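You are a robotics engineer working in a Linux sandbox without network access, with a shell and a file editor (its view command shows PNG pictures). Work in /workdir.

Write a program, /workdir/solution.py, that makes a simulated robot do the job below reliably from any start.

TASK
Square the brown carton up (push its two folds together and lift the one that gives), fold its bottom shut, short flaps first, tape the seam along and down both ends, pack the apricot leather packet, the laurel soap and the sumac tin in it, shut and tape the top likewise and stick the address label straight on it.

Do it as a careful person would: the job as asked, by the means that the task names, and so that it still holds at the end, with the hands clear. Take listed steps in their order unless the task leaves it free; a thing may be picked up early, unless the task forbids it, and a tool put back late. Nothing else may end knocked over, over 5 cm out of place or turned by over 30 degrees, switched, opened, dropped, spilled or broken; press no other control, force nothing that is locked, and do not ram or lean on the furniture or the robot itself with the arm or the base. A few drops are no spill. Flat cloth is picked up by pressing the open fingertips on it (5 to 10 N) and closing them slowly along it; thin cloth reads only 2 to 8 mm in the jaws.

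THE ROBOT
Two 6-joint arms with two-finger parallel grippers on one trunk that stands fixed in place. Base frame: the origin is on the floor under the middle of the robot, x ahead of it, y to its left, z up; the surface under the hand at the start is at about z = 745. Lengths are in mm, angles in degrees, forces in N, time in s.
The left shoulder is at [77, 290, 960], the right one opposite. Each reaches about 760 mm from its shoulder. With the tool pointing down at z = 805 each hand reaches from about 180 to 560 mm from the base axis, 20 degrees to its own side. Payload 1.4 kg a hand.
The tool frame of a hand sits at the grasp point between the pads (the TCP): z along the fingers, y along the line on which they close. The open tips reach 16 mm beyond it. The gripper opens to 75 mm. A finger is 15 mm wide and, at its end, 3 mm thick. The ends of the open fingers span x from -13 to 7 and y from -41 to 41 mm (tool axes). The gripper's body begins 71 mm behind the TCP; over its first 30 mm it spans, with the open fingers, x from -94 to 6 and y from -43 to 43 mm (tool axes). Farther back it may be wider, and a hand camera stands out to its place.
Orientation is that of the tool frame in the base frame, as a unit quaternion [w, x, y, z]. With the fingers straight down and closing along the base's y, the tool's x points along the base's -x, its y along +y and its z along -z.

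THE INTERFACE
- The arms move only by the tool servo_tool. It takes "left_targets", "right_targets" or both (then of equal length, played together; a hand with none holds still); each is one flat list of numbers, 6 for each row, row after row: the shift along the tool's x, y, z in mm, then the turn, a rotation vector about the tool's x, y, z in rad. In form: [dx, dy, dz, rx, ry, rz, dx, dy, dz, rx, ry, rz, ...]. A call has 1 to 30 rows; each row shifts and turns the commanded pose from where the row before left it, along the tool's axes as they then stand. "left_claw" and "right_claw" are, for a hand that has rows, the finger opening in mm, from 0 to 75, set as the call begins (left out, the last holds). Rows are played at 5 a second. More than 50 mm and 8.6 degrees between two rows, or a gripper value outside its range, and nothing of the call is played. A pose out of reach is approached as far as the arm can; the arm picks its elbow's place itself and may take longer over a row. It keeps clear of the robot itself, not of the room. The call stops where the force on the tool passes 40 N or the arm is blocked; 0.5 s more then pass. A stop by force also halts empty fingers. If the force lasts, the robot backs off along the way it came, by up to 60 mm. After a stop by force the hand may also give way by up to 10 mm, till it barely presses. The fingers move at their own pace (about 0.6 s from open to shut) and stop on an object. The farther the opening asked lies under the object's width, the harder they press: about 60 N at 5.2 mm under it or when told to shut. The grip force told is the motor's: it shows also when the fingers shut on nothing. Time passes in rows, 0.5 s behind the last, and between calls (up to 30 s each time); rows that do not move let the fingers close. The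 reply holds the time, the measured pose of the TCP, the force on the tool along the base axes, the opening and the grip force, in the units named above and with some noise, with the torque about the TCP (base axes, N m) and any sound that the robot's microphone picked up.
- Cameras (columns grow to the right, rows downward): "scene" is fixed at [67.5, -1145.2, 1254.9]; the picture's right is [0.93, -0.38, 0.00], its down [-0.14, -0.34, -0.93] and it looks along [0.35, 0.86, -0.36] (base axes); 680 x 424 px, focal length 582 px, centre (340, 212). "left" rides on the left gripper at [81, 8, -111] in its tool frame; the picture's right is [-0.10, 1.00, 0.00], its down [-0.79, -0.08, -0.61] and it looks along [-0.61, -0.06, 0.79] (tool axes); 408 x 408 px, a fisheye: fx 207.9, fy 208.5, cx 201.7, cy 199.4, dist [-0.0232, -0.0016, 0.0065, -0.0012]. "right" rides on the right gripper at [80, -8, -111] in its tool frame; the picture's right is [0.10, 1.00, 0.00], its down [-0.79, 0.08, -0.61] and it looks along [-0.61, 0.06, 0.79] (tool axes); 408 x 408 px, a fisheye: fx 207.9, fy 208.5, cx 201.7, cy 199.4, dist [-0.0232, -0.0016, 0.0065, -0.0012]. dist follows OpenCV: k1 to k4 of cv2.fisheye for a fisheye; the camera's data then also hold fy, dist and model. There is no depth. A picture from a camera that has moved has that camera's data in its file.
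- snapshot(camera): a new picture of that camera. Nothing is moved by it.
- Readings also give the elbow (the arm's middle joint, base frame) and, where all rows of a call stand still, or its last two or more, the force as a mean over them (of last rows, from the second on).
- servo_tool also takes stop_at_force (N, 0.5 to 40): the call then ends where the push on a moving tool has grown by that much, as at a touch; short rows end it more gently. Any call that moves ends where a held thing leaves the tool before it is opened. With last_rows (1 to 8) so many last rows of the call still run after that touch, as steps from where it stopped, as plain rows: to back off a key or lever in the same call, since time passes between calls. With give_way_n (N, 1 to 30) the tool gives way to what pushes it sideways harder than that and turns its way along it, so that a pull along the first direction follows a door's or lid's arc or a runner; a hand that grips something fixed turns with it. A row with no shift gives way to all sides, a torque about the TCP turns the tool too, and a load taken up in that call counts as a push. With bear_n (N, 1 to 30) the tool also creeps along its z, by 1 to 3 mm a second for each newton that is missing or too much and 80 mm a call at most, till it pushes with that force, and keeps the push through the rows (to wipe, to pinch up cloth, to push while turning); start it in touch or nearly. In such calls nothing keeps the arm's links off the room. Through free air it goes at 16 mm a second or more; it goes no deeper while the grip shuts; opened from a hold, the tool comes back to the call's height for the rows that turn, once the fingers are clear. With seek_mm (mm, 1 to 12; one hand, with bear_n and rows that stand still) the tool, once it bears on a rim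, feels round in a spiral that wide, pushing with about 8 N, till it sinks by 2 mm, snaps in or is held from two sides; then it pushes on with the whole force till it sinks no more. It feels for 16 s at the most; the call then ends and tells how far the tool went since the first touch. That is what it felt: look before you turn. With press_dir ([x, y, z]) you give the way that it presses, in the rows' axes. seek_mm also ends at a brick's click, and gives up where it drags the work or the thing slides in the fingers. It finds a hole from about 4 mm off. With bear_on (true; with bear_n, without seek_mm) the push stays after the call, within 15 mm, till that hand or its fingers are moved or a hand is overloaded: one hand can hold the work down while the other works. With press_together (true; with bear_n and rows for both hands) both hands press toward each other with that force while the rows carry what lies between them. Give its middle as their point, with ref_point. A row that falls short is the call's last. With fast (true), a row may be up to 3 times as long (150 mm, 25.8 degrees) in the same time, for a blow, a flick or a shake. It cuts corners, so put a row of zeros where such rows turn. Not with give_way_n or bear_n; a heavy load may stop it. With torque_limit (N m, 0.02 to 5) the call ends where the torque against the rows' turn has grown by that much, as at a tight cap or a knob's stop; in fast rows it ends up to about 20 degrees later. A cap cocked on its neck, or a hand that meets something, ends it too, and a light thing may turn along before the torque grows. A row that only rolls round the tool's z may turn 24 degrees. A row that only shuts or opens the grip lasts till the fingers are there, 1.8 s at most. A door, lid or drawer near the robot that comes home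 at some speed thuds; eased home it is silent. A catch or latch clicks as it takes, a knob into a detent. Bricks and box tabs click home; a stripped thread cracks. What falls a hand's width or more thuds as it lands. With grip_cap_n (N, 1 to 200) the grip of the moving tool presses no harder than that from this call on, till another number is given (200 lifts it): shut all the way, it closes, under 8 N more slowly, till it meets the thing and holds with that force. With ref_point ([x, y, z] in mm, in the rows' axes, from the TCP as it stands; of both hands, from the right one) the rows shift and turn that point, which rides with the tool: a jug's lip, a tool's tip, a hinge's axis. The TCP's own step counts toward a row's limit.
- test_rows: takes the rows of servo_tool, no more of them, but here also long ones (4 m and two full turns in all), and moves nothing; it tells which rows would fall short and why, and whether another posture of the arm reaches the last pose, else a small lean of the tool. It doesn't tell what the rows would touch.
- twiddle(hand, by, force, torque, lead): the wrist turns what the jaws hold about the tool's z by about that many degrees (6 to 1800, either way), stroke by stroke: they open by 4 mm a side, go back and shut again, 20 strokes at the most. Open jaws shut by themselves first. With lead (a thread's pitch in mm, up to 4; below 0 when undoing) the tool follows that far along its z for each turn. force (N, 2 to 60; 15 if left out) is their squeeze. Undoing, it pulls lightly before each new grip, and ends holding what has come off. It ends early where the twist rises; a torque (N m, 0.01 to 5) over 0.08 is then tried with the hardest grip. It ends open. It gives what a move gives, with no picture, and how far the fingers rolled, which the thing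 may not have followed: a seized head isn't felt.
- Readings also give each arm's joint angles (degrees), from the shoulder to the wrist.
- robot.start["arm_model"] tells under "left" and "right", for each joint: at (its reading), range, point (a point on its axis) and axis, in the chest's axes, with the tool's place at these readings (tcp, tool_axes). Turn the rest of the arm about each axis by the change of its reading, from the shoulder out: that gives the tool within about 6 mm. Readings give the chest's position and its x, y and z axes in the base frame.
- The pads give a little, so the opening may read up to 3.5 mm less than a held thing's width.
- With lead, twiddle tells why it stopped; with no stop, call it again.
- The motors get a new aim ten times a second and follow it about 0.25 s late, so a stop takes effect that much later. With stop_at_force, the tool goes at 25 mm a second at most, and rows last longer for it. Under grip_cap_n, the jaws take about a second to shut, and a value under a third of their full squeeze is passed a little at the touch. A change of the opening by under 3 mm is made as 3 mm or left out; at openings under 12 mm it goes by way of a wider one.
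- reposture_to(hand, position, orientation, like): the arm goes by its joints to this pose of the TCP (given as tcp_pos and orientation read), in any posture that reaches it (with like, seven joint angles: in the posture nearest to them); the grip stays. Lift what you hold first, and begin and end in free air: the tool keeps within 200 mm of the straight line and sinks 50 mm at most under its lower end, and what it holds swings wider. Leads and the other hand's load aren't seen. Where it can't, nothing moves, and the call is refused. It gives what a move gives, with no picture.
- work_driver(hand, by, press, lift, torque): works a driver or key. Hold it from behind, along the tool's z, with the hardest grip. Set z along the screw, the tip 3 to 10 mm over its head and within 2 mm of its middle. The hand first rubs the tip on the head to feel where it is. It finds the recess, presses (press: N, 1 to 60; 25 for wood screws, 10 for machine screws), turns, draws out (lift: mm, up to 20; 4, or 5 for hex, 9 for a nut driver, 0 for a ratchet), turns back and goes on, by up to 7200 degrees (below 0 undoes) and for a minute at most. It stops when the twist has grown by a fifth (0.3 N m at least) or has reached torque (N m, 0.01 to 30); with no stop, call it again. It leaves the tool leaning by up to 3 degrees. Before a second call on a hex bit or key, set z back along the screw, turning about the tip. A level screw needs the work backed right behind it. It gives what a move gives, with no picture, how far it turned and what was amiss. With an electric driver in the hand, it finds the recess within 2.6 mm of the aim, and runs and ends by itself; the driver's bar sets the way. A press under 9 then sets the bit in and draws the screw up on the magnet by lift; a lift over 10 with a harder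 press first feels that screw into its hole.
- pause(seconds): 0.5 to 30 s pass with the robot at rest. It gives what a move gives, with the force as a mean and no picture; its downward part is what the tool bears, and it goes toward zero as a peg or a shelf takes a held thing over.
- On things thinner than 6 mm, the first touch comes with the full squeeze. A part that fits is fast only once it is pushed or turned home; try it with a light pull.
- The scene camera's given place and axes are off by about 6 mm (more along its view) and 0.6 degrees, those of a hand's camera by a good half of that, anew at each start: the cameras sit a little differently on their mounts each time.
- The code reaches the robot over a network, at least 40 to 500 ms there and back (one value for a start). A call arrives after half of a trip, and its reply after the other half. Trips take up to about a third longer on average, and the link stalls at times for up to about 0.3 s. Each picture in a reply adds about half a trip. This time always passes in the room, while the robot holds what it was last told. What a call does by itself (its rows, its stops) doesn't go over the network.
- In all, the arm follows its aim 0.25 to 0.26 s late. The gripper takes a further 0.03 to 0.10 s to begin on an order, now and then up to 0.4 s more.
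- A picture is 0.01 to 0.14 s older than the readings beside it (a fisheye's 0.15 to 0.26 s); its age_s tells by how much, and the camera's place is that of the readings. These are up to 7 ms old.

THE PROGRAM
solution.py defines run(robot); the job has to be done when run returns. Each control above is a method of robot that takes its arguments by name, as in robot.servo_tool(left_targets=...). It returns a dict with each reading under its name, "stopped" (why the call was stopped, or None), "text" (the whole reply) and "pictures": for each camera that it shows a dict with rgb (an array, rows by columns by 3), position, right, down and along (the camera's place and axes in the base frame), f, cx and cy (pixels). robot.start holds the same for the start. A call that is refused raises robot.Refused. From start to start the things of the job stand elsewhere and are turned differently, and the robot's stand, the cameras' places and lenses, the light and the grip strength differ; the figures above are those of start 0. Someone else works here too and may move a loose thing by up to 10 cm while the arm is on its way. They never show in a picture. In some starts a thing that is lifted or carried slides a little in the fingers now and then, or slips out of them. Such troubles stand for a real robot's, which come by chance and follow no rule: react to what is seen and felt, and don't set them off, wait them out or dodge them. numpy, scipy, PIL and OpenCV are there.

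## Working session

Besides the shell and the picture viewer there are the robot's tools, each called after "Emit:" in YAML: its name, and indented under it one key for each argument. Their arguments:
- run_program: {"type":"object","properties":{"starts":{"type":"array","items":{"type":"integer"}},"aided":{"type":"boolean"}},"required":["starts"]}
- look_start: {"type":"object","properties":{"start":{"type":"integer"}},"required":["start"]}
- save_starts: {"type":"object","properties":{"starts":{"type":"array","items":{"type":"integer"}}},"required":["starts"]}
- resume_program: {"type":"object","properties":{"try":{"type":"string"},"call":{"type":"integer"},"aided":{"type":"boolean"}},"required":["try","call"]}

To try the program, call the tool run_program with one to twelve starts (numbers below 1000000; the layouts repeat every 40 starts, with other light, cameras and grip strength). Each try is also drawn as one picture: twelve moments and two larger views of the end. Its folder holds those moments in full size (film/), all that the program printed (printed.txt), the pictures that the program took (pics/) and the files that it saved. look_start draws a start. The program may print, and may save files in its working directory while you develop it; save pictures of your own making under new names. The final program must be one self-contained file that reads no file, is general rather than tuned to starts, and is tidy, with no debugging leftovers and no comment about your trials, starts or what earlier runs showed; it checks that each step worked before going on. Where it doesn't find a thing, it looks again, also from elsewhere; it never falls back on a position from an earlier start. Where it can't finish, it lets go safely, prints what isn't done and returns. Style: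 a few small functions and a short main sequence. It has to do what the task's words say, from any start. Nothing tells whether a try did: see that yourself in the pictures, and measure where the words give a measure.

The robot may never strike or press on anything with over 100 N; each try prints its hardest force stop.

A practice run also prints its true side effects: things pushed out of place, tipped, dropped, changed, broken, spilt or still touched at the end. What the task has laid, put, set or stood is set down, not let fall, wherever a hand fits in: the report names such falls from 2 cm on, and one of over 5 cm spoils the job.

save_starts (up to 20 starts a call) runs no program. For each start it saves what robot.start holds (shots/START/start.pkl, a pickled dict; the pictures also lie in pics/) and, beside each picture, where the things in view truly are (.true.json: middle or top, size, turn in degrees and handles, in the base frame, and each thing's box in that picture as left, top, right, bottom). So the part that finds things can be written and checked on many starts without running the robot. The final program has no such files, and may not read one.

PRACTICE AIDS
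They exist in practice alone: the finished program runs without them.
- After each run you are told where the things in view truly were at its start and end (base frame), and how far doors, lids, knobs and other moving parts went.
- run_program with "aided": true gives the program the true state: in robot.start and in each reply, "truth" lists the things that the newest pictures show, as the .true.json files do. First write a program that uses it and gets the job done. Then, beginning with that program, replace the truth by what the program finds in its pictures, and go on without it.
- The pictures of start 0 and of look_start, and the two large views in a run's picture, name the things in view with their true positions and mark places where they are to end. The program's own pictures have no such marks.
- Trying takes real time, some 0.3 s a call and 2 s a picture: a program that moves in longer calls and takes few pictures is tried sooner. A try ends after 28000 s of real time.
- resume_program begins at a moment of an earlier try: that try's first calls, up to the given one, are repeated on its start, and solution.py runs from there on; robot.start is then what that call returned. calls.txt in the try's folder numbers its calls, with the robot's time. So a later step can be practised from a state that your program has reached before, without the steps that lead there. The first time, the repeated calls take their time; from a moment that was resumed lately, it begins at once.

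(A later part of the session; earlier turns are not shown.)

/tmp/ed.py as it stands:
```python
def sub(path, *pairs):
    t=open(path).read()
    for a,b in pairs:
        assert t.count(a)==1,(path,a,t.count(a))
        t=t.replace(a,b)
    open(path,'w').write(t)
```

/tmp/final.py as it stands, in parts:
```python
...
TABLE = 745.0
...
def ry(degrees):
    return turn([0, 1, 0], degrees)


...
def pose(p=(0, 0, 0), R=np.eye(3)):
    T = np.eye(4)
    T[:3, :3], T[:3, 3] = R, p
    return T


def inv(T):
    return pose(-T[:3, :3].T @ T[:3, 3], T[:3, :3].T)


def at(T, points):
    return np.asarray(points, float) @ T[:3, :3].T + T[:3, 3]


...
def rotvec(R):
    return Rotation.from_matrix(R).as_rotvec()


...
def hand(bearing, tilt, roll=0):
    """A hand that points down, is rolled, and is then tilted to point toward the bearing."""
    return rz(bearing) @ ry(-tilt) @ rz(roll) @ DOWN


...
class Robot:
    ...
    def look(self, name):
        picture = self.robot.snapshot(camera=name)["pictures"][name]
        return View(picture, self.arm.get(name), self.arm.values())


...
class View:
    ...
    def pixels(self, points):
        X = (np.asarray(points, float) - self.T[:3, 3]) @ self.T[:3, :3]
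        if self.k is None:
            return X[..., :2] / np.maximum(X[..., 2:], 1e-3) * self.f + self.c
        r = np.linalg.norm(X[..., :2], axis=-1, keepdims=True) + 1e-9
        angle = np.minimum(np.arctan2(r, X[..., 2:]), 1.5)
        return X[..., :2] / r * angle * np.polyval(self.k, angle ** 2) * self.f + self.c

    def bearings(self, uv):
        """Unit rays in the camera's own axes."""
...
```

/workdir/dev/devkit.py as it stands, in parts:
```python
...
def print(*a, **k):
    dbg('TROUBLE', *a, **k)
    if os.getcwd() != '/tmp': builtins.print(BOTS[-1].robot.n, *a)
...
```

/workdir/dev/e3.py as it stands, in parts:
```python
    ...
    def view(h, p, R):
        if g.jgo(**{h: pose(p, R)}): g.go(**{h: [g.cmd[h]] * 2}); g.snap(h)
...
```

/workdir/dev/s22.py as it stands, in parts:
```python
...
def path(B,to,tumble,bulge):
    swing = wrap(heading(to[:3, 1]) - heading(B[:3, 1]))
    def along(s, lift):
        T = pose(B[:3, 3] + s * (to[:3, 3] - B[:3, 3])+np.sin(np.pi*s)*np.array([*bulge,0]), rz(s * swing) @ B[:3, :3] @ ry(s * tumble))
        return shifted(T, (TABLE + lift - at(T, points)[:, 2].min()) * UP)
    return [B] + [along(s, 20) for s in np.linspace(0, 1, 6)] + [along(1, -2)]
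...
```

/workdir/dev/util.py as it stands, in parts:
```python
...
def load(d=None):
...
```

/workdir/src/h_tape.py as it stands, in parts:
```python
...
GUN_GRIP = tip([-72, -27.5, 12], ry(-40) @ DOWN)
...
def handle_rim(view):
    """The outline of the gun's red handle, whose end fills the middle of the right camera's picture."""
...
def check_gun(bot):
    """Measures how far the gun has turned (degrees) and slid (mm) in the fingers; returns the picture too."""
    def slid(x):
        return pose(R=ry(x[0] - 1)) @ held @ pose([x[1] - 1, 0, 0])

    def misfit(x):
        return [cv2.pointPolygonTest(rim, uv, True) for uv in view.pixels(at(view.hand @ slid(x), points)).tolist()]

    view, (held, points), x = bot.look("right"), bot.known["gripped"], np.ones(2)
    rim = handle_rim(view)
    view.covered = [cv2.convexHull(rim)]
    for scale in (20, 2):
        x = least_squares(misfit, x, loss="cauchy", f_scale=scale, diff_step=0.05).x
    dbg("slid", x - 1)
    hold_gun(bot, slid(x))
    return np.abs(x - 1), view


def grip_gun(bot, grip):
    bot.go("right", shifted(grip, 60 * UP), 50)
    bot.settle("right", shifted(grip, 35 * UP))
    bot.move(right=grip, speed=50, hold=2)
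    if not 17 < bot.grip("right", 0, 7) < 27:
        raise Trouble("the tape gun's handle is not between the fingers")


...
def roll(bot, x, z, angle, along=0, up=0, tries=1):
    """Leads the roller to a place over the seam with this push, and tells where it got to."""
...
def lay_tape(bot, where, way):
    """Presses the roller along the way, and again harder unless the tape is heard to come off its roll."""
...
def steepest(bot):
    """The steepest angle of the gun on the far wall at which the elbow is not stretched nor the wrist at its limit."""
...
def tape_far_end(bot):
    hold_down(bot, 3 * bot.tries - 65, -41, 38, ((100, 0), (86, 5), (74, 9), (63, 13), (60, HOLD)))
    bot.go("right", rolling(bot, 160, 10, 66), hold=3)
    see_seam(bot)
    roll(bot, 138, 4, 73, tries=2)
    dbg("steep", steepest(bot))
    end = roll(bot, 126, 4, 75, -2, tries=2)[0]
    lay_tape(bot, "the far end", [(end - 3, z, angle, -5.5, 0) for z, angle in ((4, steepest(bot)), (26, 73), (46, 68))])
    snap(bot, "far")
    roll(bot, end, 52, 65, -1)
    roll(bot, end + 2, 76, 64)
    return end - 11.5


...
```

View /workdir/v/a.png

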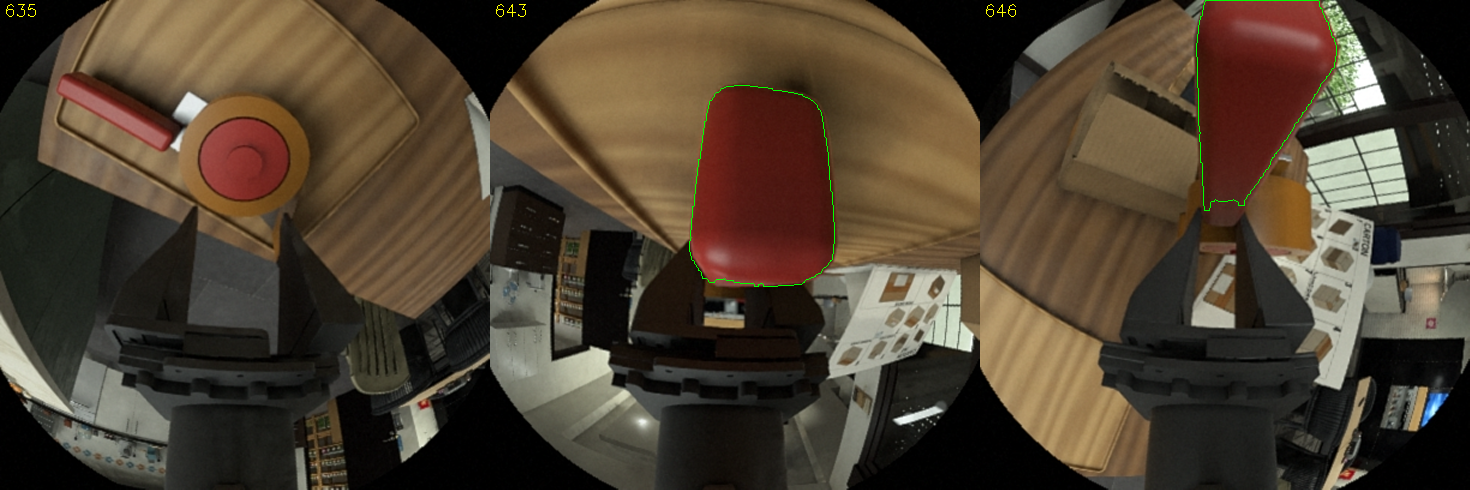

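```bash
cd /workdir/dev; cat > s42.py <<'EOF'
from util import *
import time
def old(view,held,points):
    def slid(x): return pose(R=ry(x[0] - 1)) @ held @ pose([x[1] - 1, 0, 0])
    def misfit(x): return [cv2.pointPolygonTest(rim, uv, True) for uv in view.pixels(at(view.hand @ slid(x), points)).tolist()]
    x=np.ones(2); rim=handle_rim(view)
    for scale in (20, 2): x = least_squares(misfit, x, loss="cauchy", f_scale=scale, diff_step=0.05).x
    return x-1
def new(view,held,points):
    handle=np.vstack([points,points+[105,0,0]])
    def slid(x): return pose(R=ry(x[0])) @ held @ pose([x[1], 0, 0])
    def misfit(x):
        hull=cv2.convexHull(view.pixels(at(view.hand @ slid(x), handle)).astype(np.float32))
        return np.array([cv2.pointPolygonTest(hull, uv, True) for uv in seen])
    def cost(x): return np.log1p((misfit(x)/2)**2).mean()
    rim=handle_rim(view); seen=[uv for uv in rim[::8,0].tolist() if min(uv)>2]
    x=np.zeros(2)
    for step in ((5,5),(2,2),(.7,.7),(.2,.2)):
        n=6 if step[0]==5 else 2
        x=min((x+np.multiply(step,k) for k in itertools.product(range(-n,n+1),repeat=2)),key=cost)
    return x,cost(x)
R=[]
for d in sorted(glob.glob('/workdir/runs/08[6-9]_start*')):
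    try: V,arms,log=load(d)
    except Exception as e: continue
    ref=None
    for v in V:
        if not(v.arm and v.arm.side=='right' and 17<v.opening<27): continue
        try: rim=handle_rim(v)
        except Trouble: continue
        if v.hand[2,3]<TABLE+40:
            G=v.hand@inv(GUN_GRIP); eye,held=inv(G)@v.T,inv(GUN_GRIP)
            rays=v.bearings(rim[::6,0])@eye[:3,:3].T
            ref=held,rays*(-182-eye[0,3])/rays[:,:1]+eye[:3,3]
        elif ref is not None and getattr(v,'tag','')=='':
            t=time.time(); b,c=new(v,*ref); t=time.time()-t; a=old(v,*ref); R.append([*a,*b,c,t])
            if np.abs(a-b).max()>1.5 or np.abs(a).max()>5 or c>.6: print(d.split('/')[-1],v.n,a,b,round(c,2))
R=np.array(R); print(len(R),np.median(R[:,2:4]-R[:,:2],0),np.percentile(np.abs(R[:,2:4]-R[:,:2]),90,axis=0),np.percentile(R[:,4],[50,90,99]),R[:,5].mean())
EOF
time python3 s42.py
```

```text
086_start106 302 [-0.3  0. ] [-3.   4.1] 1.57
086_start106 312 [-0.1  1. ] [-3.9  5.9] 1.46
086_start106 333 [-0.2  1.7] [-4.8  6.6] 1.82
086_start106 361 [0.4 1.5] [-2.8  5.6] 1.47
086_start106 636 [0.1 0.1] [0.5 0.2] 1.05
086_start106 646 [-0.   0.4] [0.  0.5] 0.68
086_start106 703 [-0.3 -0.5] [-0.2 -0.3] 0.95
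086_start106 712 [ 0.3 -0.4] [ 0.2 -0.4] 1.09
086_start106 736 [0.5 0. ] [ 0.7 -0.2] 0.8
086_start106 768 [-0.5  0.1] [-0.4  0. ] 1.07
086_start106 777 [-0.4 -0.3] [-0.5 -0.2] 0.78
086_start106 801 [0.3 1.6] [0.2 1.6] 0.78
086_start106 834 [-0.6  0.6] [-0.5  0.5] 0.77
086_start106 843 [-0.6  0.1] [-0.5  0. ] 0.73
086_start106 869 [0.4 2.5] [-0.5  2.7] 1.34
086_start115 390 [3.6 1.2] [ 4.5 -1. ] 1.15
086_start115 392 [3.4 0.9] [4.1 0.3] 1.1
086_start115 413 [ 0.1 -1.7] [ 0.5 -1.6] 1.07
086_start115 423 [ 0.2 -0.6] [ 0.5 -1.2] 0.8
086_start115 444 [-0.6  2.7] [-0.5  2.7] 1.23
086_start115 471 [-0.6  3.2] [-0.7  3.4] 0.95
086_start115 757 [2.3 2.1] [3.2 1.1] 0.88
086_start115 780 [3.4 3.7] [3.5 3.5] 0.77
086_start115 812 [ 0.1 -0.8] [ 0.2 -0.9] 0.63
086_start115 885 [-0.1  1.2] [0.  1.1] 0.71
086_start115 906 [0.2 1.6] [0.2 1.6] 1.07
086_start115 932 [0.6 0.9] [0.5 1. ] 0.83
086_start117 339 [ 0.1 -0.5] [ 0.2 -2.5] 1.55
086_start117 349 [ 0.1 -0.7] [ 0.  -0.6] 1.24
086_start117 370 [ 0.  -0.9] [ 0.  -0.9] 0.72
086_start117 398 [-0.1  0.3] [-0.2  0.4] 0.77
086_start117 676 [ 0.6 -0. ] [ 0.5 -1.8] 1.4
086_start117 687 [1.7 4.6] [1.9 3.8] 1.15
086_start117 710 [2.  5.1] [1.8 5.4] 1.06
086_start117 742 [ 0.1 -0.5] [ 0.3 -0.9] 1.43
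086_start117 751 [2.3 2.7] [2.6 1.8] 1.33
086_start117 774 [2.8 2.6] [2.8 2.7] 1.04
086_start117 808 [ 0.3 -0.1] [ 0.5 -0.5] 1.48
086_start117 817 [0.3 0.2] [0.2 0.3] 1.26
086_start117 838 [0.6 7. ] [1.5 5.5] 1.11
086_start117 864 [0.7 7.9] [2.2 5.1] 1.75
086_start15 293 [-0.6  0.9] [-0.7  0.9] 0.62
086_start15 341 [-0.6 -1.9] [-0.7 -2. ] 1.78
086_start15 645 [ 0.  -0.4] [ 0.  -0.5] 0.78
086_start15 722 [-0.1 -1.4] [-0.2 -1.5] 1.58
086_start15 773 [-0.1  0.6] [-0.2  0.7] 0.61
086_start15 783 [-0.1  1. ] [-0.3  1. ] 0.65
086_start20 283 [2.5 2.5] [2.5 2.7] 1.88
086_start20 285 [7. 6.] [7.  6.2] 1.83
086_start20 305 [-0.6 -0.3] [-2.8  2.6] 1.22
086_start20 315 [1.9 3. ] [1.5 4.6] 1.1
086_start20 336 [1.7 4.7] [1.5 5.3] 1.57
086_start20 363 [2.4 3.3] [2.  5.1] 1.34
086_start20 645 [12.3  4.9] [12.5  3.7] 0.92
086_start20 647 [12.8  3.6] [12.9  3.5] 1.05
086_start20 668 [-0.8 -1.1] [-0.9 -1.1] 0.65
086_start20 678 [-1.  -1.6] [-0.9 -1.6] 0.82
086_start20 742 [-0.8 -0.3] [-0.8 -0.3] 0.69
086_start20 766 [-0.1  0.7] [-0.2  0.7] 0.93
086_start20 808 [-0.9  0.8] [-0.9  0.9] 0.91
086_start20 817 [0.  0.5] [0.  0.5] 0.7
086_start20 860 [3.4 3.2] [4.1 3. ] 1.01
086_start20 869 [4.1 3.9] [4.3 3.7] 1.22
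086_start40 301 [0.6 4.3] [2.5 2.3] 0.78
086_start40 303 [0.7 2.5] [2.  1.9] 0.76
086_start40 322 [-0.5  1.2] [0.2 0.3] 0.82
086_start40 332 [4.3 6.2] [4.3 6.2] 0.81
086_start40 357 [ 1.1 11.4] [ 0.7 12. ] 1.88
086_start40 389 [-0.2  0.7] [ 0.9 -0.9] 1.15
086_start40 398 [0.9 0.3] [0.9 0.4] 0.68
086_start40 423 [1.6 5.9] [2.2 5.3] 1.43
086_start40 454 [4.4 3.8] [5.4 2.3] 1.25
086_start40 456 [2.3 4.5] [4.7 1.8] 1.88
086_start40 476 [ 0.1 -0.2] [ 0.5 -0.7] 1.1
086_start40 485 [ 0.3 -0.2] [0. 0.] 0.65
086_start40 506 [ 0.6 -0.4] [-0.2  0.7] 1.38
086_start40 533 [-0.5  0.8] [-1.5  1.7] 1.27
086_start40 806 [-0.5  1.1] [ 0.7 -0.5] 1.37
086_start40 816 [-0.   0.2] [ 0.5 -0.5] 1.03
086_start40 840 [-0.3  1. ] [-0.9  1.8] 1.36
086_start40 873 [0.1 1.1] [0.5 0.6] 0.8
086_start40 882 [0.3 1.1] [0.4 0.9] 0.75
086_start40 906 [-0.1  1.1] [-2.   3.8] 1.64
086_start40 938 [0.  1.1] [0.2 0.9] 0.95
086_start40 947 [-0.   1.6] [0.  1.5] 0.81
086_start40 971 [-0.1  2.3] [-1.6  4.6] 1.82
086_start40 1004 [-0.1  0.7] [0.5 0. ] 1.19
086_start40 1013 [1.8 4. ] [2.4 3.5] 1.05
086_start40 1037 [1.8 9.2] [1.8 9.1] 1.86
086_start48 349 [2.9 1.2] [2.8 1.5] 1.55
086_start48 370 [2.6 1.4] [2.5 1.5] 0.81
086_start48 396 [2.9 1.6] [2.8 1.7] 1.74
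086_start48 665 [ 0.  -0.6] [-0.2 -2. ] 1.43
086_start48 674 [-0.4 -1. ] [-0.5 -1.8] 1.22
086_start48 699 [0.  0.8] [0.  0.7] 1.16
086_start48 731 [2.8 1.1] [2.8 1.1] 1.28
086_start48 733 [7.1 0.8] [7.2 0.7] 0.82
086_start48 755 [3.  0.8] [3.  0.9] 1.13
086_start48 775 [ 0.1 -0.9] [-0.2 -0.9] 0.98
086_start48 783 [ 0.  -0.8] [ 0.  -0.7] 0.66
086_start48 804 [-0.1 -0.2] [-0.2 -0.2] 1.02
086_start52 310 [-0.9  0.2] [-0.9  0.2] 0.76
086_start52 320 [-1.  -0.2] [-0.9 -0.2] 0.97
086_start52 341 [-0.9  0.4] [-1.3  0.6] 1.55
086_start52 368 [0.1 7.3] [0.5 7. ] 0.66
086_start52 641 [-0.5  0.1] [-0.5  0.2] 0.76
086_start52 697 [-1.1  0.5] [-0.9  0.4] 0.98
086_start52 706 [-1.1  0.4] [-1.1  0.4] 1.05
086_start52 720 [0.1 0.4] [0.  0.5] 0.82
086_start52 755 [-0.8 -0.1] [-0.7  0. ] 0.74
086_start52 764 [3.2 1.3] [4.1 1.1] 1.06
086_start52 774 [10.4  2.3] [10.5  2. ] 1.26
086_start89 338 [-0.8  1.8] [-1.1  2. ] 1.0
086_start89 348 [-0.7  0.9] [-0.9  0.9] 0.91
086_start89 369 [-0.8  2.8] [-1.1  2.6] 1.31
086_start89 666 [-0.8  1. ] [-1.1  1.3] 0.91
086_start89 676 [-0.7  1.6] [-0.9  2. ] 1.04
086_start89 697 [-1.1  1.5] [-1.5  1.7] 1.33
086_start89 725 [-0.3 -1.1] [-0.2 -1.1] 0.68
086_start90 284 [ 0.1 -0.1] [0. 0.] 0.77
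086_start90 294 [0.1 0.5] [0.  0.5] 0.83
086_start90 315 [0.1 0.4] [-0.2  0.5] 0.99
086_start90 341 [3.3 0.5] [5.2 0.3] 1.02
086_start90 632 [ 0.4 -1.5] [ 0.5 -1.6] 1.63
086_start90 643 [ 0.3 -1.3] [ 0.3 -1. ] 1.61
086_start90 667 [-0.  -0.2] [ 0.2 -0.4] 0.82
086_start90 726 [ 0.3 -1.3] [ 0.2 -1.3] 1.42
086_start90 735 [0.2 0.9] [1.5 1.2] 1.72
086_start90 759 [3.3 4.4] [4.5 4. ] 1.11
086_start90 793 [ 1.  -1.2] [ 0.8 -1.3] 1.72
086_start90 802 [0.5 2.7] [3.1 2.1] 1.95
086_start90 826 [1.1 4.9] [2.3 4.7] 0.91
086_start90 858 [ 0.4 -1.2] [ 0.4 -1.1] 1.45
086_start90 867 [ 0.3 -1.5] [ 0.4 -1.5] 1.46
086_start90 891 [ 0.  -0.7] [ 0.  -0.7] 0.8
086_start91 340 [ 0.3 -0.9] [ 0.2 -1. ] 1.12
086_start91 350 [ 0.2 -1.3] [ 0.  -1.1] 1.07
086_start91 397 [-0.1  0. ] [-0.2  0. ] 0.64
086_start91 728 [0.4 0.1] [0.2 0.3] 1.5
086_start91 738 [ 0.3 -0.3] [ 0.2 -0.2] 1.37
086_start91 761 [0.  0.6] [-0.2  0.9] 1.28
086_start91 795 [ 0.5 -0.4] [ 0.4 -0.2] 1.25
086_start91 804 [ 0.7 -0.3] [0.5 0. ] 1.58
086_start91 827 [0.6 0.6] [0.5 2.2] 1.85
086_start91 861 [ 0.3 -0. ] [0.2 0. ] 1.13
086_start91 870 [0.3 0.3] [0.2 0.3] 1.62
086_start91 924 [0.2 0.2] [0.2 0.3] 1.45
086_start91 933 [0.4 0.3] [0.2 0.3] 1.83
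086_start91 957 [0.1 0.3] [0.  0.5] 0.65
087_start129 334 [-0.3  0.7] [-0.2  0.7] 0.78
087_start129 344 [-0.5  0.7] [-0.5  0.7] 0.79
087_start129 365 [-0.5  2.5] [-0.9  2.4] 1.49
087_start129 392 [-0.2  0.2] [-0.3  0.3] 0.63
087_start129 667 [-0.5  1. ] [-0.2  0.9] 0.76
087_start129 677 [-0.5  1.6] [-0.4  1.5] 0.91
087_start129 698 [-0.7  1.9] [-1.5  2.6] 1.69
087_start131 372 [-0.5  0.8] [-0.8  1. ] 1.1
087_start131 399 [0.2 0.2] [0.2 0.2] 0.92
087_start131 685 [-0.1 -0.6] [-0.2 -0.5] 0.69
087_start131 716 [-0.3  0.6] [-0.5  0.7] 1.0
087_start131 742 [ 0.1 -0.3] [ 0.  -0.2] 0.82
087_start141 430 [-1.1  1.9] [-1.5  2.2] 1.09
087_start141 440 [-1.2  2.6] [-1.7  2.8] 1.25
087_start141 461 [-0.6  3.7] [-1.3  3.6] 1.4
087_start141 488 [0.3 0.1] [0.2 0.2] 0.72
087_start141 764 [-0.8  3.9] [-1.5  4. ] 1.33
087_start141 766 [0.1 1.5] [-0.2  1.7] 0.74
087_start141 787 [-0.7  2.3] [-1.3  2.6] 1.01
087_start141 797 [-0.7  1.7] [-0.8  1.7] 1.07
087_start141 818 [-0.9  6.1] [-4.   6.8] 1.85
087_start146 302 [-0.1  0.5] [-2.8  3.5] 1.68
087_start146 312 [-0.1  0.7] [-2.6  3.5] 1.45
087_start146 333 [-0.4  2. ] [-3.9  3.9] 1.55
087_start146 360 [0.1 1.1] [-2.5  4. ] 1.08
087_start146 638 [-0.3 -0.1] [-0.2 -0.2] 0.98
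087_start146 648 [-0.2  0. ] [-0.2  0. ] 0.73
087_start146 669 [-0.2  0.4] [-0.5  0.7] 0.83
087_start146 695 [ 0.1 -0.3] [ 0.2 -0.4] 0.82
087_start155 337 [-0.3 -0.6] [-0.4 -0.5] 0.8
087_start155 347 [-0.2 -1.3] [-0.4 -1.1] 0.63
087_start155 368 [-0.1 -0.8] [-0.2 -0.7] 0.6
087_start155 394 [ 0.3 -1.6] [ 0.5 -1.5] 1.43
087_start157 336 [-0.  -0.9] [ 0.2 -0.9] 1.41
087_start157 346 [ 3.  -0.6] [ 4.5 -0.8] 1.32
087_start157 367 [3.7 1.2] [4.8 0.7] 0.97
087_start157 394 [ 3.1 -0. ] [ 4.8 -0.3] 1.56
087_start157 666 [-0.1  0.2] [-0.2  0.4] 0.92
087_start157 676 [-0.2  0.1] [-0.2  0.2] 0.68
087_start157 697 [-0.   1.1] [0.  1.1] 0.66
087_start157 723 [ 0.  -0.1] [ 0.  -0.2] 0.69
087_start17 289 [-0.6  1.8] [-0.7  1.8] 1.27
087_start17 299 [-0.7  1.2] [-0.7  1.2] 1.07
087_start17 320 [-0.6  4. ] [-1.7  3.8] 1.79
087_start17 347 [0.1 0.9] [0.  0.9] 0.74
087_start17 624 [-1.4  2.9] [-0.9  2.4] 1.12
087_start17 634 [-1.5  1.8] [-0.5  1.2] 1.03
087_start17 655 [-0.3  3.6] [-0.6  3.2] 1.68
087_start22 284 [ 0.8 -0.2] [0.7 0.2] 1.39
087_start22 295 [ 0.6 -0.2] [0.5 0. ] 1.34
087_start22 316 [ 0.4 -0. ] [0.2 0.3] 1.52
087_start22 342 [0.7 1. ] [-0.9  3.2] 1.41
087_start22 637 [ 0.1 -1.6] [ 0.2 -1.5] 1.4
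087_start22 647 [ 0.2 -1.7] [ 0.2 -1.6] 1.33
087_start22 673 [3.4 0.7] [3.4 0.9] 1.06
087_start22 706 [ 0.6 -0.6] [ 0.5 -0.5] 0.79
087_start22 715 [1.9 0.4] [2.2 0.3] 0.9
087_start22 740 [3.2 4.7] [2. 5.] 1.7
087_start22 772 [ 0.5 -2.5] [ 0.6 -2.5] 1.79
087_start22 781 [ 0.4 -3.2] [ 0.5 -3.2] 2.02
087_start22 806 [2.1 0.4] [2.5 0.2] 0.82
087_start22 841 [ 0.6 -2.2] [ 0.6 -2.2] 1.93
087_start22 850 [ 1. -3.] [ 0.8 -3.1] 2.04
087_start22 875 [1.9 0.9] [2.5 1. ] 1.06
087_start24 265 [-0.3  1. ] [-0.5  1. ] 1.33
087_start24 275 [-0.3  1. ] [-0.5  1.2] 1.12
087_start24 296 [-0.7  1.5] [-1.5  1.8] 1.57
087_start24 598 [-0.7 -0.1] [-0.9  0. ] 0.85
087_start24 608 [-0.9 -0.9] [-0.9 -0.7] 0.73
087_start24 629 [-0.9  0.7] [-1.6  1.1] 1.57
087_start24 655 [-0.3 -1.3] [-0.2 -1.3] 1.03
087_start88 313 [-0.2 -0.5] [ 0.  -0.7] 0.71
087_start88 323 [-0.1 -0.7] [ 0.2 -0.9] 1.07
087_start88 344 [-0.4  0. ] [-0.3  0. ] 0.78
087_start88 643 [-0.6  0.1] [ 0.  -0.2] 0.78
087_start88 652 [-0.8 -0.3] [-0.2 -0.7] 0.91
087_start88 673 [-0.3 -0.5] [-0.2 -0.5] 0.69
087_start88 699 [ 0.3 -0.8] [ 0.2 -0.9] 1.18
087_start92 308 [-0.1  0.7] [0.  0.7] 0.71
087_start92 318 [-0.   9.1] [0.3 8.8] 0.87
087_start92 339 [-0.5 11.9] [-0.9 12.2] 1.49
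087_start92 366 [0.7 9.4] [1.3 8.9] 0.58
087_start92 655 [-0.9  0.3] [-0.5  0.3] 0.94
087_start92 665 [-0.7 -0.2] [-0.2 -0.7] 0.79
087_start92 686 [0.6 5.5] [1.1 5.2] 0.79
087_start92 712 [0.9 5.4] [1.7 4.8] 0.62
088_start119 309 [-1.3  2.1] [0.  0.2] 1.42
088_start119 319 [-0.4  0.2] [ 0.  -0.2] 1.35
088_start119 340 [-0.4  0.2] [-0.2 -0.3] 1.15
088_start119 366 [0.1 0.3] [ 0.2 -3.5] 2.0
088_start195 341 [-0.6  0.6] [-0.7  0.7] 0.72
088_start195 351 [-0.3  1.4] [-0.5  1.6] 0.87
088_start195 372 [-0.8  1.3] [-1.5  1.5] 1.28
088_start195 398 [ 0.  -0.5] [ 0.  -0.5] 0.98
088_start25 287 [ 0.7 -0.9] [ 0.7 -0.7] 1.4
088_start25 298 [ 2.7 -0.5] [ 2.8 -0.3] 1.19
088_start25 319 [2.9 0.5] [2.8 0.5] 1.09
088_start25 346 [3.  1.9] [2.9 2.1] 1.28
088_start28 290 [-0.6  1.7] [-0.2  1.3] 1.02
088_start28 300 [0.2 0.8] [0.  0.9] 0.77
088_start28 321 [-0.3  4.6] [-1.8  3.3] 1.94
088_start28 343 [-0.  1.] [-0.5  1.2] 1.54
088_start28 375 [-0.2  2.1] [-0.2  2. ] 1.18
088_start28 384 [0.  1.8] [-0.7  2. ] 1.29
088_start28 405 [0.1 4.1] [-1.5  2.6] 1.99
088_start28 425 [0.1 2.7] [-0.9  2.2] 2.06
088_start28 459 [-0.6  1.3] [-4.3  5. ] 1.83
088_start28 468 [-0.   0.6] [-4.7  4.5] 1.98
088_start28 489 [-0.1  4.6] [-6.3  6.5] 2.39
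088_start28 515 [-0.   1.5] [-4.6  5.3] 2.19
088_start29 298 [-0.2 -0.3] [-0.7  0.3] 0.77
088_start29 319 [ 0.4 -1.1] [-2.2  3.3] 1.95
088_start29 346 [2.7 1.3] [2.7 1.4] 0.94
088_start30 286 [-0.1  0. ] [ 0.2 -0.2] 1.03
088_start30 296 [ 0.1 -0.8] [ 0.2 -0.7] 1.19
088_start30 317 [0.4 0. ] [0.3 0.2] 0.69
088_start30 343 [ 0.1 -2.5] [ 0.2 -2.5] 1.52
088_start32 284 [-0.7  0.5] [-0.5  0.3] 0.76
088_start32 295 [-1.1  0.8] [-0.8  0.4] 1.16
088_start32 316 [-0.6  0.2] [-1.1  0.9] 1.56
088_start34 270 [ 0.3 -0.3] [ 0.4 -0.4] 1.35
088_start34 280 [7.  4.4] [7.  4.5] 1.45
088_start34 301 [7.3 2.1] [7.7 0.8] 0.9
088_start34 327 [7.3 3.1] [7.4 2.9] 1.09
088_start36 289 [-0.7 -0.1] [-1.5  1. ] 1.59
088_start36 299 [3.9 4.8] [3.9 5.2] 1.44
088_start36 320 [3.7 5.1] [3.7 5.6] 1.09
088_start36 347 [3.8 5.9] [3.9 5.9] 1.69
088_start43 305 [4.1 2.7] [3.9 2.8] 1.52
088_start43 326 [ 0.3 -0.9] [ 0.2 -0.7] 0.87
088_start43 336 [ 0.3 -1.4] [ 0.2 -1.3] 0.86
088_start43 357 [0.2 0.2] [0.  0.5] 0.95
088_start47 290 [-0.8  1.3] [-1.3  1.6] 1.13
088_start47 300 [-1.1  2. ] [-1.1  2.2] 1.32
088_start47 321 [-0.9  2.2] [-1.8  3.2] 1.73
088_start62 282 [-0.2 -0.2] [-1.1  1.1] 1.23
088_start62 292 [-0.2 -0.8] [-0.9  0.2] 1.29
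088_start62 313 [-0.4  0.3] [-1.2  0.7] 2.08
088_start62 340 [0.5 0.7] [0.2 1.1] 1.26
089_start159 307 [-0.7  0.2] [-0.5  0.2] 0.96
089_start159 317 [-0.7  0.1] [-0.5  0. ] 0.75
089_start159 338 [-0.7  0.3] [-0.7  0.2] 0.67
089_start159 365 [ 0.2 -0.2] [ 0.2 -0.7] 1.48
089_start159 640 [-0.4 -0.1] [-0.2 -0.2] 1.07
089_start159 650 [-0.6 -0.6] [-0.5 -0.7] 0.88
089_start159 671 [-0.8  0.6] [-0.5  0.3] 0.86
089_start159 698 [0.2 0.4] [0.2 0.3] 0.62
089_start181 413 [ 0.3 -3. ] [ 0.7 -1.4] 1.86
089_start181 423 [0.2 0.3] [ 0.7 -2.9] 2.04
089_start181 444 [ 0.4 -2.5] [ 0.2 -2.5] 1.65
089_start181 471 [ 0.6 -2.4] [ 0.5 -2.4] 1.78
089_start235 395 [ 0.1 -0.8] [ 0.  -0.9] 1.13
089_start235 701 [0.2 1.3] [0.2 1.3] 0.65
089_start235 727 [ 0.1 -0. ] [0.2 0. ] 0.84
089_start65 288 [ 0.4 -1.4] [ 0.2 -1. ] 1.66
089_start65 299 [ 0.3 -1.4] [ 0.2 -1.3] 1.69
089_start65 622 [ 0.  -1.2] [ 0.  -1.3] 1.51
089_start65 632 [ 0.3 -1.6] [ 0.  -1.3] 1.6
089_start65 653 [ 0.2 -0.7] [ 0.  -0.5] 0.85
089_start68 284 [-0.2  0.5] [ 0.5 -0.5] 1.42
089_start68 294 [2. 2.] [2. 2.] 0.86
089_start68 315 [2.1 1.2] [2.3 1.2] 0.78
089_start68 342 [5.2 1.4] [4.1 1.3] 1.46
089_start68 684 [0.3 1.1] [0.5 0.6] 1.36
089_start68 694 [ 0.5 -0.4] [ 0.5 -0.3] 0.84
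089_start68 715 [0.6 0.5] [0.5 0.7] 0.67
089_start69 284 [0.2 0.8] [0.2 0.9] 0.66
089_start69 315 [0.2 0.5] [0.  0.7] 0.74
089_start69 614 [0.  0.1] [-0.2  0.4] 0.87
089_start69 624 [-0.1 -0.4] [ 0.2 -0.5] 1.09
089_start69 645 [-0.2  1.6] [-0.5  1.8] 1.01
089_start70 289 [-0.   1.3] [0.2 0.9] 0.81
089_start70 299 [-3.  6.] [-3.5  6.5] 0.89
089_start70 322 [-2.2  6.5] [-2.8  7.3] 1.26
089_start70 355 [2.4 2.8] [2.2 2.6] 1.54
089_start70 357 [3.1 2.3] [2.9 2.5] 1.39
089_start70 378 [-0.9  0.4] [-0.8 -0.1] 1.64
089_start70 387 [-0.8  1.1] [-1.   0.8] 1.82
089_start70 408 [-1.   4.4] [-4.1  4.3] 2.57
089_start70 434 [-0.1  0.7] [-0.3  0.3] 1.84
089_start70 712 [-0.8  2.4] [-1.3  2.8] 1.62
089_start70 722 [-0.6  2.9] [-1.1  3. ] 1.62
089_start70 743 [-0.4  6.6] [-3.5  6.3] 2.42
089_start70 769 [0.5 2.5] [0.4 2.6] 1.29
089_start72 291 [-1.   1.4] [-0.9  1.3] 1.05
089_start72 302 [-1.   1.7] [-1.3  2. ] 1.18
089_start72 323 [-1.   3.7] [-2.5  3.8] 1.73
089_start72 624 [-1.6  1. ] [-1.1  0.6] 0.85
089_start72 634 [-1.9  1.3] [-1.6  1.1] 1.25
089_start72 659 [-1.6  0.7] [-1.5  0.6] 1.04
089_start72 684 [-1.2 -0.6] [-2.  -0.9] 1.16
089_start72 693 [-1.6 -1.4] [-2.3 -1.8] 1.22
089_start72 720 [-0.6 -0.1] [-1.8 -0.7] 0.73
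089_start72 755 [-1.5  2.4] [-1.3  2.2] 1.18
089_start72 764 [-1.3  2. ] [-1.3  2. ] 1.25
089_start72 785 [-1.2  2.8] [-2.2  3.3] 1.58
089_start74 272 [-0.3 -0.8] [-0.2 -0.7] 0.82
089_start74 282 [ 0. -1.] [ 0.  -0.9] 1.06
089_start74 330 [-0.  -1.1] [ 0.  -1.1] 1.02
089_start74 605 [0.2 0.3] [0.2 0.3] 0.68
089_start74 615 [ 0.3 -0.9] [ 0.2 -0.9] 1.05
089_start74 636 [0.1 0.6] [0.2 0.5] 1.07
089_start76 285 [-0.4 -0.2] [-0.5  0. ] 0.73
089_start76 343 [5.2 1.7] [5.2 1.8] 1.49
089_start76 618 [-0.1 -0.2] [-0.2 -0.3] 0.97
089_start76 628 [3.1 1. ] [3.  1.2] 1.2
089_start76 675 [7.9 2.3] [ 9.4 -2.8] 2.22
089_start83 290 [-0.7 -0.1] [-0.5 -0.2] 0.75
089_start83 300 [-0.3 -0.6] [-0.5 -0.4] 0.72
089_start83 321 [-0.6  2.8] [-2.7  2.5] 1.99
089_start83 348 [-0.4 -0.4] [-0.5 -0.4] 1.2
089_start83 646 [-69.9  83.1] [-15.5 -13.4] 1.93
089_start87 284 [0.4 1.1] [0.2 1.1] 0.69
089_start87 295 [0.3 1.1] [0.2 1.1] 0.81
089_start87 316 [-0.3  4.5] [-1.5  3.4] 1.68
089_start87 342 [0.1 1.8] [0.  1.8] 0.91
089_start87 616 [ 0.2 -0.1] [ 0.  -0.2] 1.09
089_start87 626 [-0.1  0.6] [-0.2  0.5] 0.71
089_start87 647 [0.2 0.2] [0.  0.2] 0.67
089_start87 673 [0.6 0.3] [ 0.7 -2.5] 1.94
425 [-0.  0.] [1.1 1.1] [1.  1.7 2.2] 0.025048708074233112
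real	0m28.127s
user	0m26.046s
sys	0m2.683s
```

```bash
cd /workdir/dev; cat > /tmp/e2.py <<'EOF'
import sys; sys.path.insert(0,'/tmp')
from ed import sub
sub('/workdir/src/h_tape.py',
 ('''    """Measures how far the gun has turned (degrees) and slid (mm) in the fingers; returns the picture too."""
    def slid(x):
        return pose(R=ry(x[0] - 1)) @ held @ pose([x[1] - 1, 0, 0])

    def misfit(x):
        return [cv2.pointPolygonTest(rim, uv, True) for uv in view.pixels(at(view.hand @ slid(x), points)).tolist()]

    view, (held, points), x = bot.look("right"), bot.known["gripped"], np.ones(2)
    rim = handle_rim(view)
    view.covered = [cv2.convexHull(rim)]
    for scale in (20, 2):
        x = least_squares(misfit, x, loss="cauchy", f_scale=scale, diff_step=0.05).x
''','''    """Measures how far the gun has turned (degrees) and slid (mm) in the fingers; returns the picture too.

    The outline of the handle's end tells this finely. If the end has swung away, the handle's side tells it roughly.
    """
    def slid(x):
        return pose(R=ry(x[0] - 1)) @ held @ pose([x[1] - 1, 0, 0])

    def end_misfit(x):
        return [cv2.pointPolygonTest(rim, uv, True) for uv in view.pixels(at(view.hand @ slid(x), points)).tolist()]

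    def side_misfit(x):
        handle = at(view.hand @ slid(x), np.vstack([points, points + [105, 0, 0]]))
        hull = cv2.convexHull(np.float32(view.pixels(handle)))
        return sum(np.log(4 + cv2.pointPolygonTest(hull, uv, True) ** 2) for uv in rim[::8, 0].tolist() if uv[1] > 2)

    view, (held, points) = bot.look("right"), bot.known["gripped"]
    rim = handle_rim(view)
    view.covered = [cv2.convexHull(rim)]
    x = np.array(min(itertools.product(range(-45, 16), range(-19, 20, 2)), key=side_misfit))
    if x[0] > -7:
        x = np.ones(2)
        for scale in (20, 2):
            x = least_squares(end_misfit, x, loss="cauchy", f_scale=scale, diff_step=0.05).x
'''),
 ('''    dbg("steep", steepest(bot))
    end = roll(bot, 126, 4, 75, -2, tries=2)[0]
    lay_tape(bot, "the far end", [(end - 3, z, angle, -5.5, 0) for z, angle in ((4, steepest(bot)), (26, 73), (46, 68))])
''','''    dbg("steep", steepest(bot))
    end = roll(bot, 126, 4, 75, -2, tries=2)[0]
    way = [(end - 3, z, angle, -5.5, 0) for z, angle in ((4, steepest(bot)), (26, 73), (46, 68))]
    lay_tape(bot, "the far end", way)
'''))
EOF
python3 /tmp/e2.py; cat > s42.py <<'EOF'
from util import *
import time
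class B: pass
out=[]
dbg=lambda *a,**k: None
import util; util.dbg=dbg
util.hold_gun=lambda bot,held: out.append(held)
R=[]
for d in sorted(glob.glob('/workdir/runs/08[4-9]_start*')):
    try: V,arms,log=load(d)
    except Exception as e: continue
    ref=None
    for v in V:
        if not(v.arm and v.arm.side=='right' and 17<v.opening<27): continue
        try: rim=handle_rim(v)
        except Trouble: continue
        if v.hand[2,3]<TABLE+40:
            G=v.hand@inv(GUN_GRIP); eye,held=inv(G)@v.T,inv(GUN_GRIP)
            rays=v.bearings(rim[::6,0])@eye[:3,:3].T
            ref=held,rays*(-182-eye[0,3])/rays[:,:1]+eye[:3,3]
        elif ref is not None and getattr(v,'tag','')=='':
            b=B(); b.look=lambda s:v; b.known=dict(gripped=ref); t=time.time(); x,_=check_gun(b); t=time.time()-t
            ang=np.degrees(rotvec((out[-1]@GUN_GRIP)[:3,:3]))[1]
            R.append(t)
            if ang<-4 or x.max()>14:
                G=v.hand@out[-1]; T=[t for t in v.truth or [] if 'gun' in t['name']]
                print(d.split('/')[-1],v.n,round(ang,1),x,at(G,[23,7,34]),G[:3,0].round(2),[{k:t[k] for k in t if k not in('box','name')} for t in T])
print(len(R),np.mean(R))
EOF
time python3 s42.py | cut -c1-600
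```

```text
084_start8 818 16.7 [16.7  6.4] [ 529.6 -184.4  945.3] [ 0.5  0.4 -0.7] [{'centre': [476.0, -212.0, 982.0], 'size': [307.0, 125.0, 58.0], 'yaw': 40.0, 'tilt': 104, 'foot_top_z': [824.0, 1140.0], 'handles': [[414.0, -257.0, 1038.0]]}, {'centre': [383.0, -437.0, 751.0], 'size': [250.0, 340.0, 12.0], 'yaw': 113.0, 'tilt': 0, 'foot_top_z': [745.0, 757.0]}]
084_start8 820 17.0 [17.  33.4] [ 418.  -340.1  849.3] [ 0.7  0.7 -0. ] [{'centre': [361.0, -416.0, 842.0], 'size': [307.0, 125.0, 58.0], 'yaw': 44.0, 'tilt': 2, 'foot_top_z': [808.0, 875.0], 'handles': [[306.0, -493.0, 844.0]]}, {'centre': [383.0, -437.0, 751.0], 'size': [250.0, 340.0, 12.0], 'yaw': 113.0, 'tilt': 0, 'foot_top_z': [745.0, 757.0]}]
089_start83 646 -16.0 [16 14] [ 527.4 -235.7  973.4] [ 0.7 -0.1 -0.7] [{'centre': [473.0, -189.0, 1002.0], 'size': [307.0, 125.0, 58.0], 'yaw': 23.0, 'tilt': 92, 'foot_top_z': [845.0, 1159.0], 'handles': [[403.0, -217.0, 1060.0]]}, {'centre': [422.0, -453.0, 751.0], 'size': [250.0, 340.0, 12.0], 'yaw': -97.0, 'tilt': 0, 'foot_top_z': [745.0, 757.0]}]
632 0.18563479034206534
real	2m7.539s
user	2m5.934s
sys	0m2.138s
```

```bash
cd /workdir/dev; cat > s42.py <<'EOF'
from util import *
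class B: pass
out=[]
import util; util.dbg=lambda *a,**k: None
util.hold_gun=lambda bot,held: out.append(held)
for d in ('089_start83','084_start8'):
    V,arms,log=load(d)
    ref=None
    for v in V:
        if not(v.arm and v.arm.side=='right' and 17<v.opening<27): continue
        try: rim=handle_rim(v)
        except Trouble: continue
        if v.hand[2,3]<TABLE+40:
            G=v.hand@inv(GUN_GRIP); eye,held=inv(G)@v.T,inv(GUN_GRIP)
            rays=v.bearings(rim[::6,0])@eye[:3,:3].T
            ref=held,rays*(-182-eye[0,3])/rays[:,:1]+eye[:3,3]
        elif ref is not None and getattr(v,'tag','')=='':
            b=B(); b.look=lambda s:v; b.known=dict(gripped=ref); x,_=check_gun(b)
            G=v.hand@out[-1]; G0=v.hand@ref[0]; T=[t for t in v.truth or [] if 'tape gun' in t['name'] and 'tray' not in t['name']]
            if T and 'handles' in T[0]: print(d,v.n,x,'centre',at(inv(G),T[0]['centre']).round(),'handle',at(inv(G),T[0]['handles'][0]).round(),'| nominal',at(inv(G0),T[0]['centre']).round(),at(inv(G0),T[0]['handles'][0]).round())
EOF
time python3 s42.py | cut -c1-300
```

```text
089_start83 290 [0.7 0.1] centre [-30.  -4.  34.] handle [-124.  -22.   36.] | nominal [-30.  -4.  34.] [-124.  -22.   36.]
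089_start83 300 [0.3 0.6] centre [-35.  -4.  31.] handle [-128.  -23.   33.] | nominal [-35.  -4.  31.] [-129.  -23.   33.]
089_start83 321 [0.6 2.8] centre [-35.  -5.  33.] handle [-128.  -25.   36.] | nominal [-32.  -5.  34.] [-125.  -25.   35.]
089_start83 348 [0.4 0.4] centre [-20.  -8.  34.] handle [-114.  -26.   35.] | nominal [-21.  -8.  34.] [-114.  -26.   35.]
089_start83 646 [16 14] centre [-40.  -3. -10.] handle [-126.  -23.   23.] | nominal [-45.  -3.  -1.] [-138.  -23.    8.]
084_start8 291 [0.1 0.4] centre [-39. -17.  39.] handle [-133.  -35.   41.] | nominal [-39. -17.  39.] [-133.  -35.   41.]
084_start8 301 [0.3 1.1] centre [-37. -14.  41.] handle [-131.  -33.   42.] | nominal [-38. -14.  41.] [-132.  -33.   42.]
084_start8 322 [0.4 0.6] centre [-36. -15.  40.] handle [-129.  -35.   42.] | nominal [-35. -15.  40.] [-128.  -35.   42.]
084_start8 349 [0.7 0.8] centre [-42.  -6.  34.] handle [-136.  -22.   35.] | nominal [-41.  -6.  33.] [-135.  -22.   36.]
084_start8 392 [0.5 1.1] centre [-40. -17.  37.] handle [-133.  -35.   39.] | nominal [-41. -17.  37.] [-134.  -35.   39.]
084_start8 401 [0.6 1.1] centre [-38. -14.  39.] handle [-132.  -33.   41.] | nominal [-39. -14.  39.] [-134.  -33.   40.]
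084_start8 422 [0.4 0.1] centre [-38. -15.  39.] handle [-130.  -35.   40.] | nominal [-38. -15.  39.] [-131.  -35.   40.]
084_start8 450 [3.1 2.1] centre [-43.  -7.  33.] handle [-137.  -23.   33.] | nominal [-40.  -7.  31.] [-135.  -23.   36.]
084_start8 491 [0.5 0.7] centre [-42. -16.  35.] handle [-135.  -35.   37.] | nominal [-43. -16.  36.] [-136.  -35.   37.]
084_start8 499 [0.6 1.1] centre [-41. -15.  36.] handle [-134.  -34.   38.] | nominal [-42. -15.  36.] [-135.  -34.   37.]
084_start8 520 [0.6 0.5] centre [-39. -15.  37.] handle [-131.  -35.   39.] | nominal [-39. -15.  38.] [-132.  -35.   39.]
084_start8 546 [0.1 0.9] centre [-44.  -7.  31.] handle [-138.  -23.   32.] | nominal [-43.  -7.  31.] [-137.  -23.   31.]
084_start8 818 [16.7  6.4] centre [-44. -15.  29.] handle [-137.  -34.   33.] | nominal [-38. -15.  16.] [-126.  -34.   46.]
084_start8 820 [17.  33.4] centre [-71.  -7.  26.] handle [-164.  -22.   28.] | nominal [-39.  -7.  13.] [-127.  -22.   42.]
084_start8 837 [0.5 0.2] centre [-42. -16.  36.] handle [-136.  -34.   38.] | nominal [-42. -16.  37.] [-136.  -34.   38.]
084_start8 846 [0.5 0.3] centre [-40. -14.  39.] handle [-134.  -32.   41.] | nominal [-41. -14.  39.] [-134.  -32.   41.]
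084_start8 867 [0.4 0.3] centre [-39. -15.  38.] handle [-131.  -35.   39.] | nominal [-39. -15.  38.] [-131.  -35.   39.]
084_start8 894 [5.9 1.7] centre [-45.  -7.  33.] handle [-139.  -24.   32.] | nominal [-43.  -7.  29.] [-137.  -24.   37.]
real	0m5.672s
user	0m5.499s
sys	0m0.354s
```

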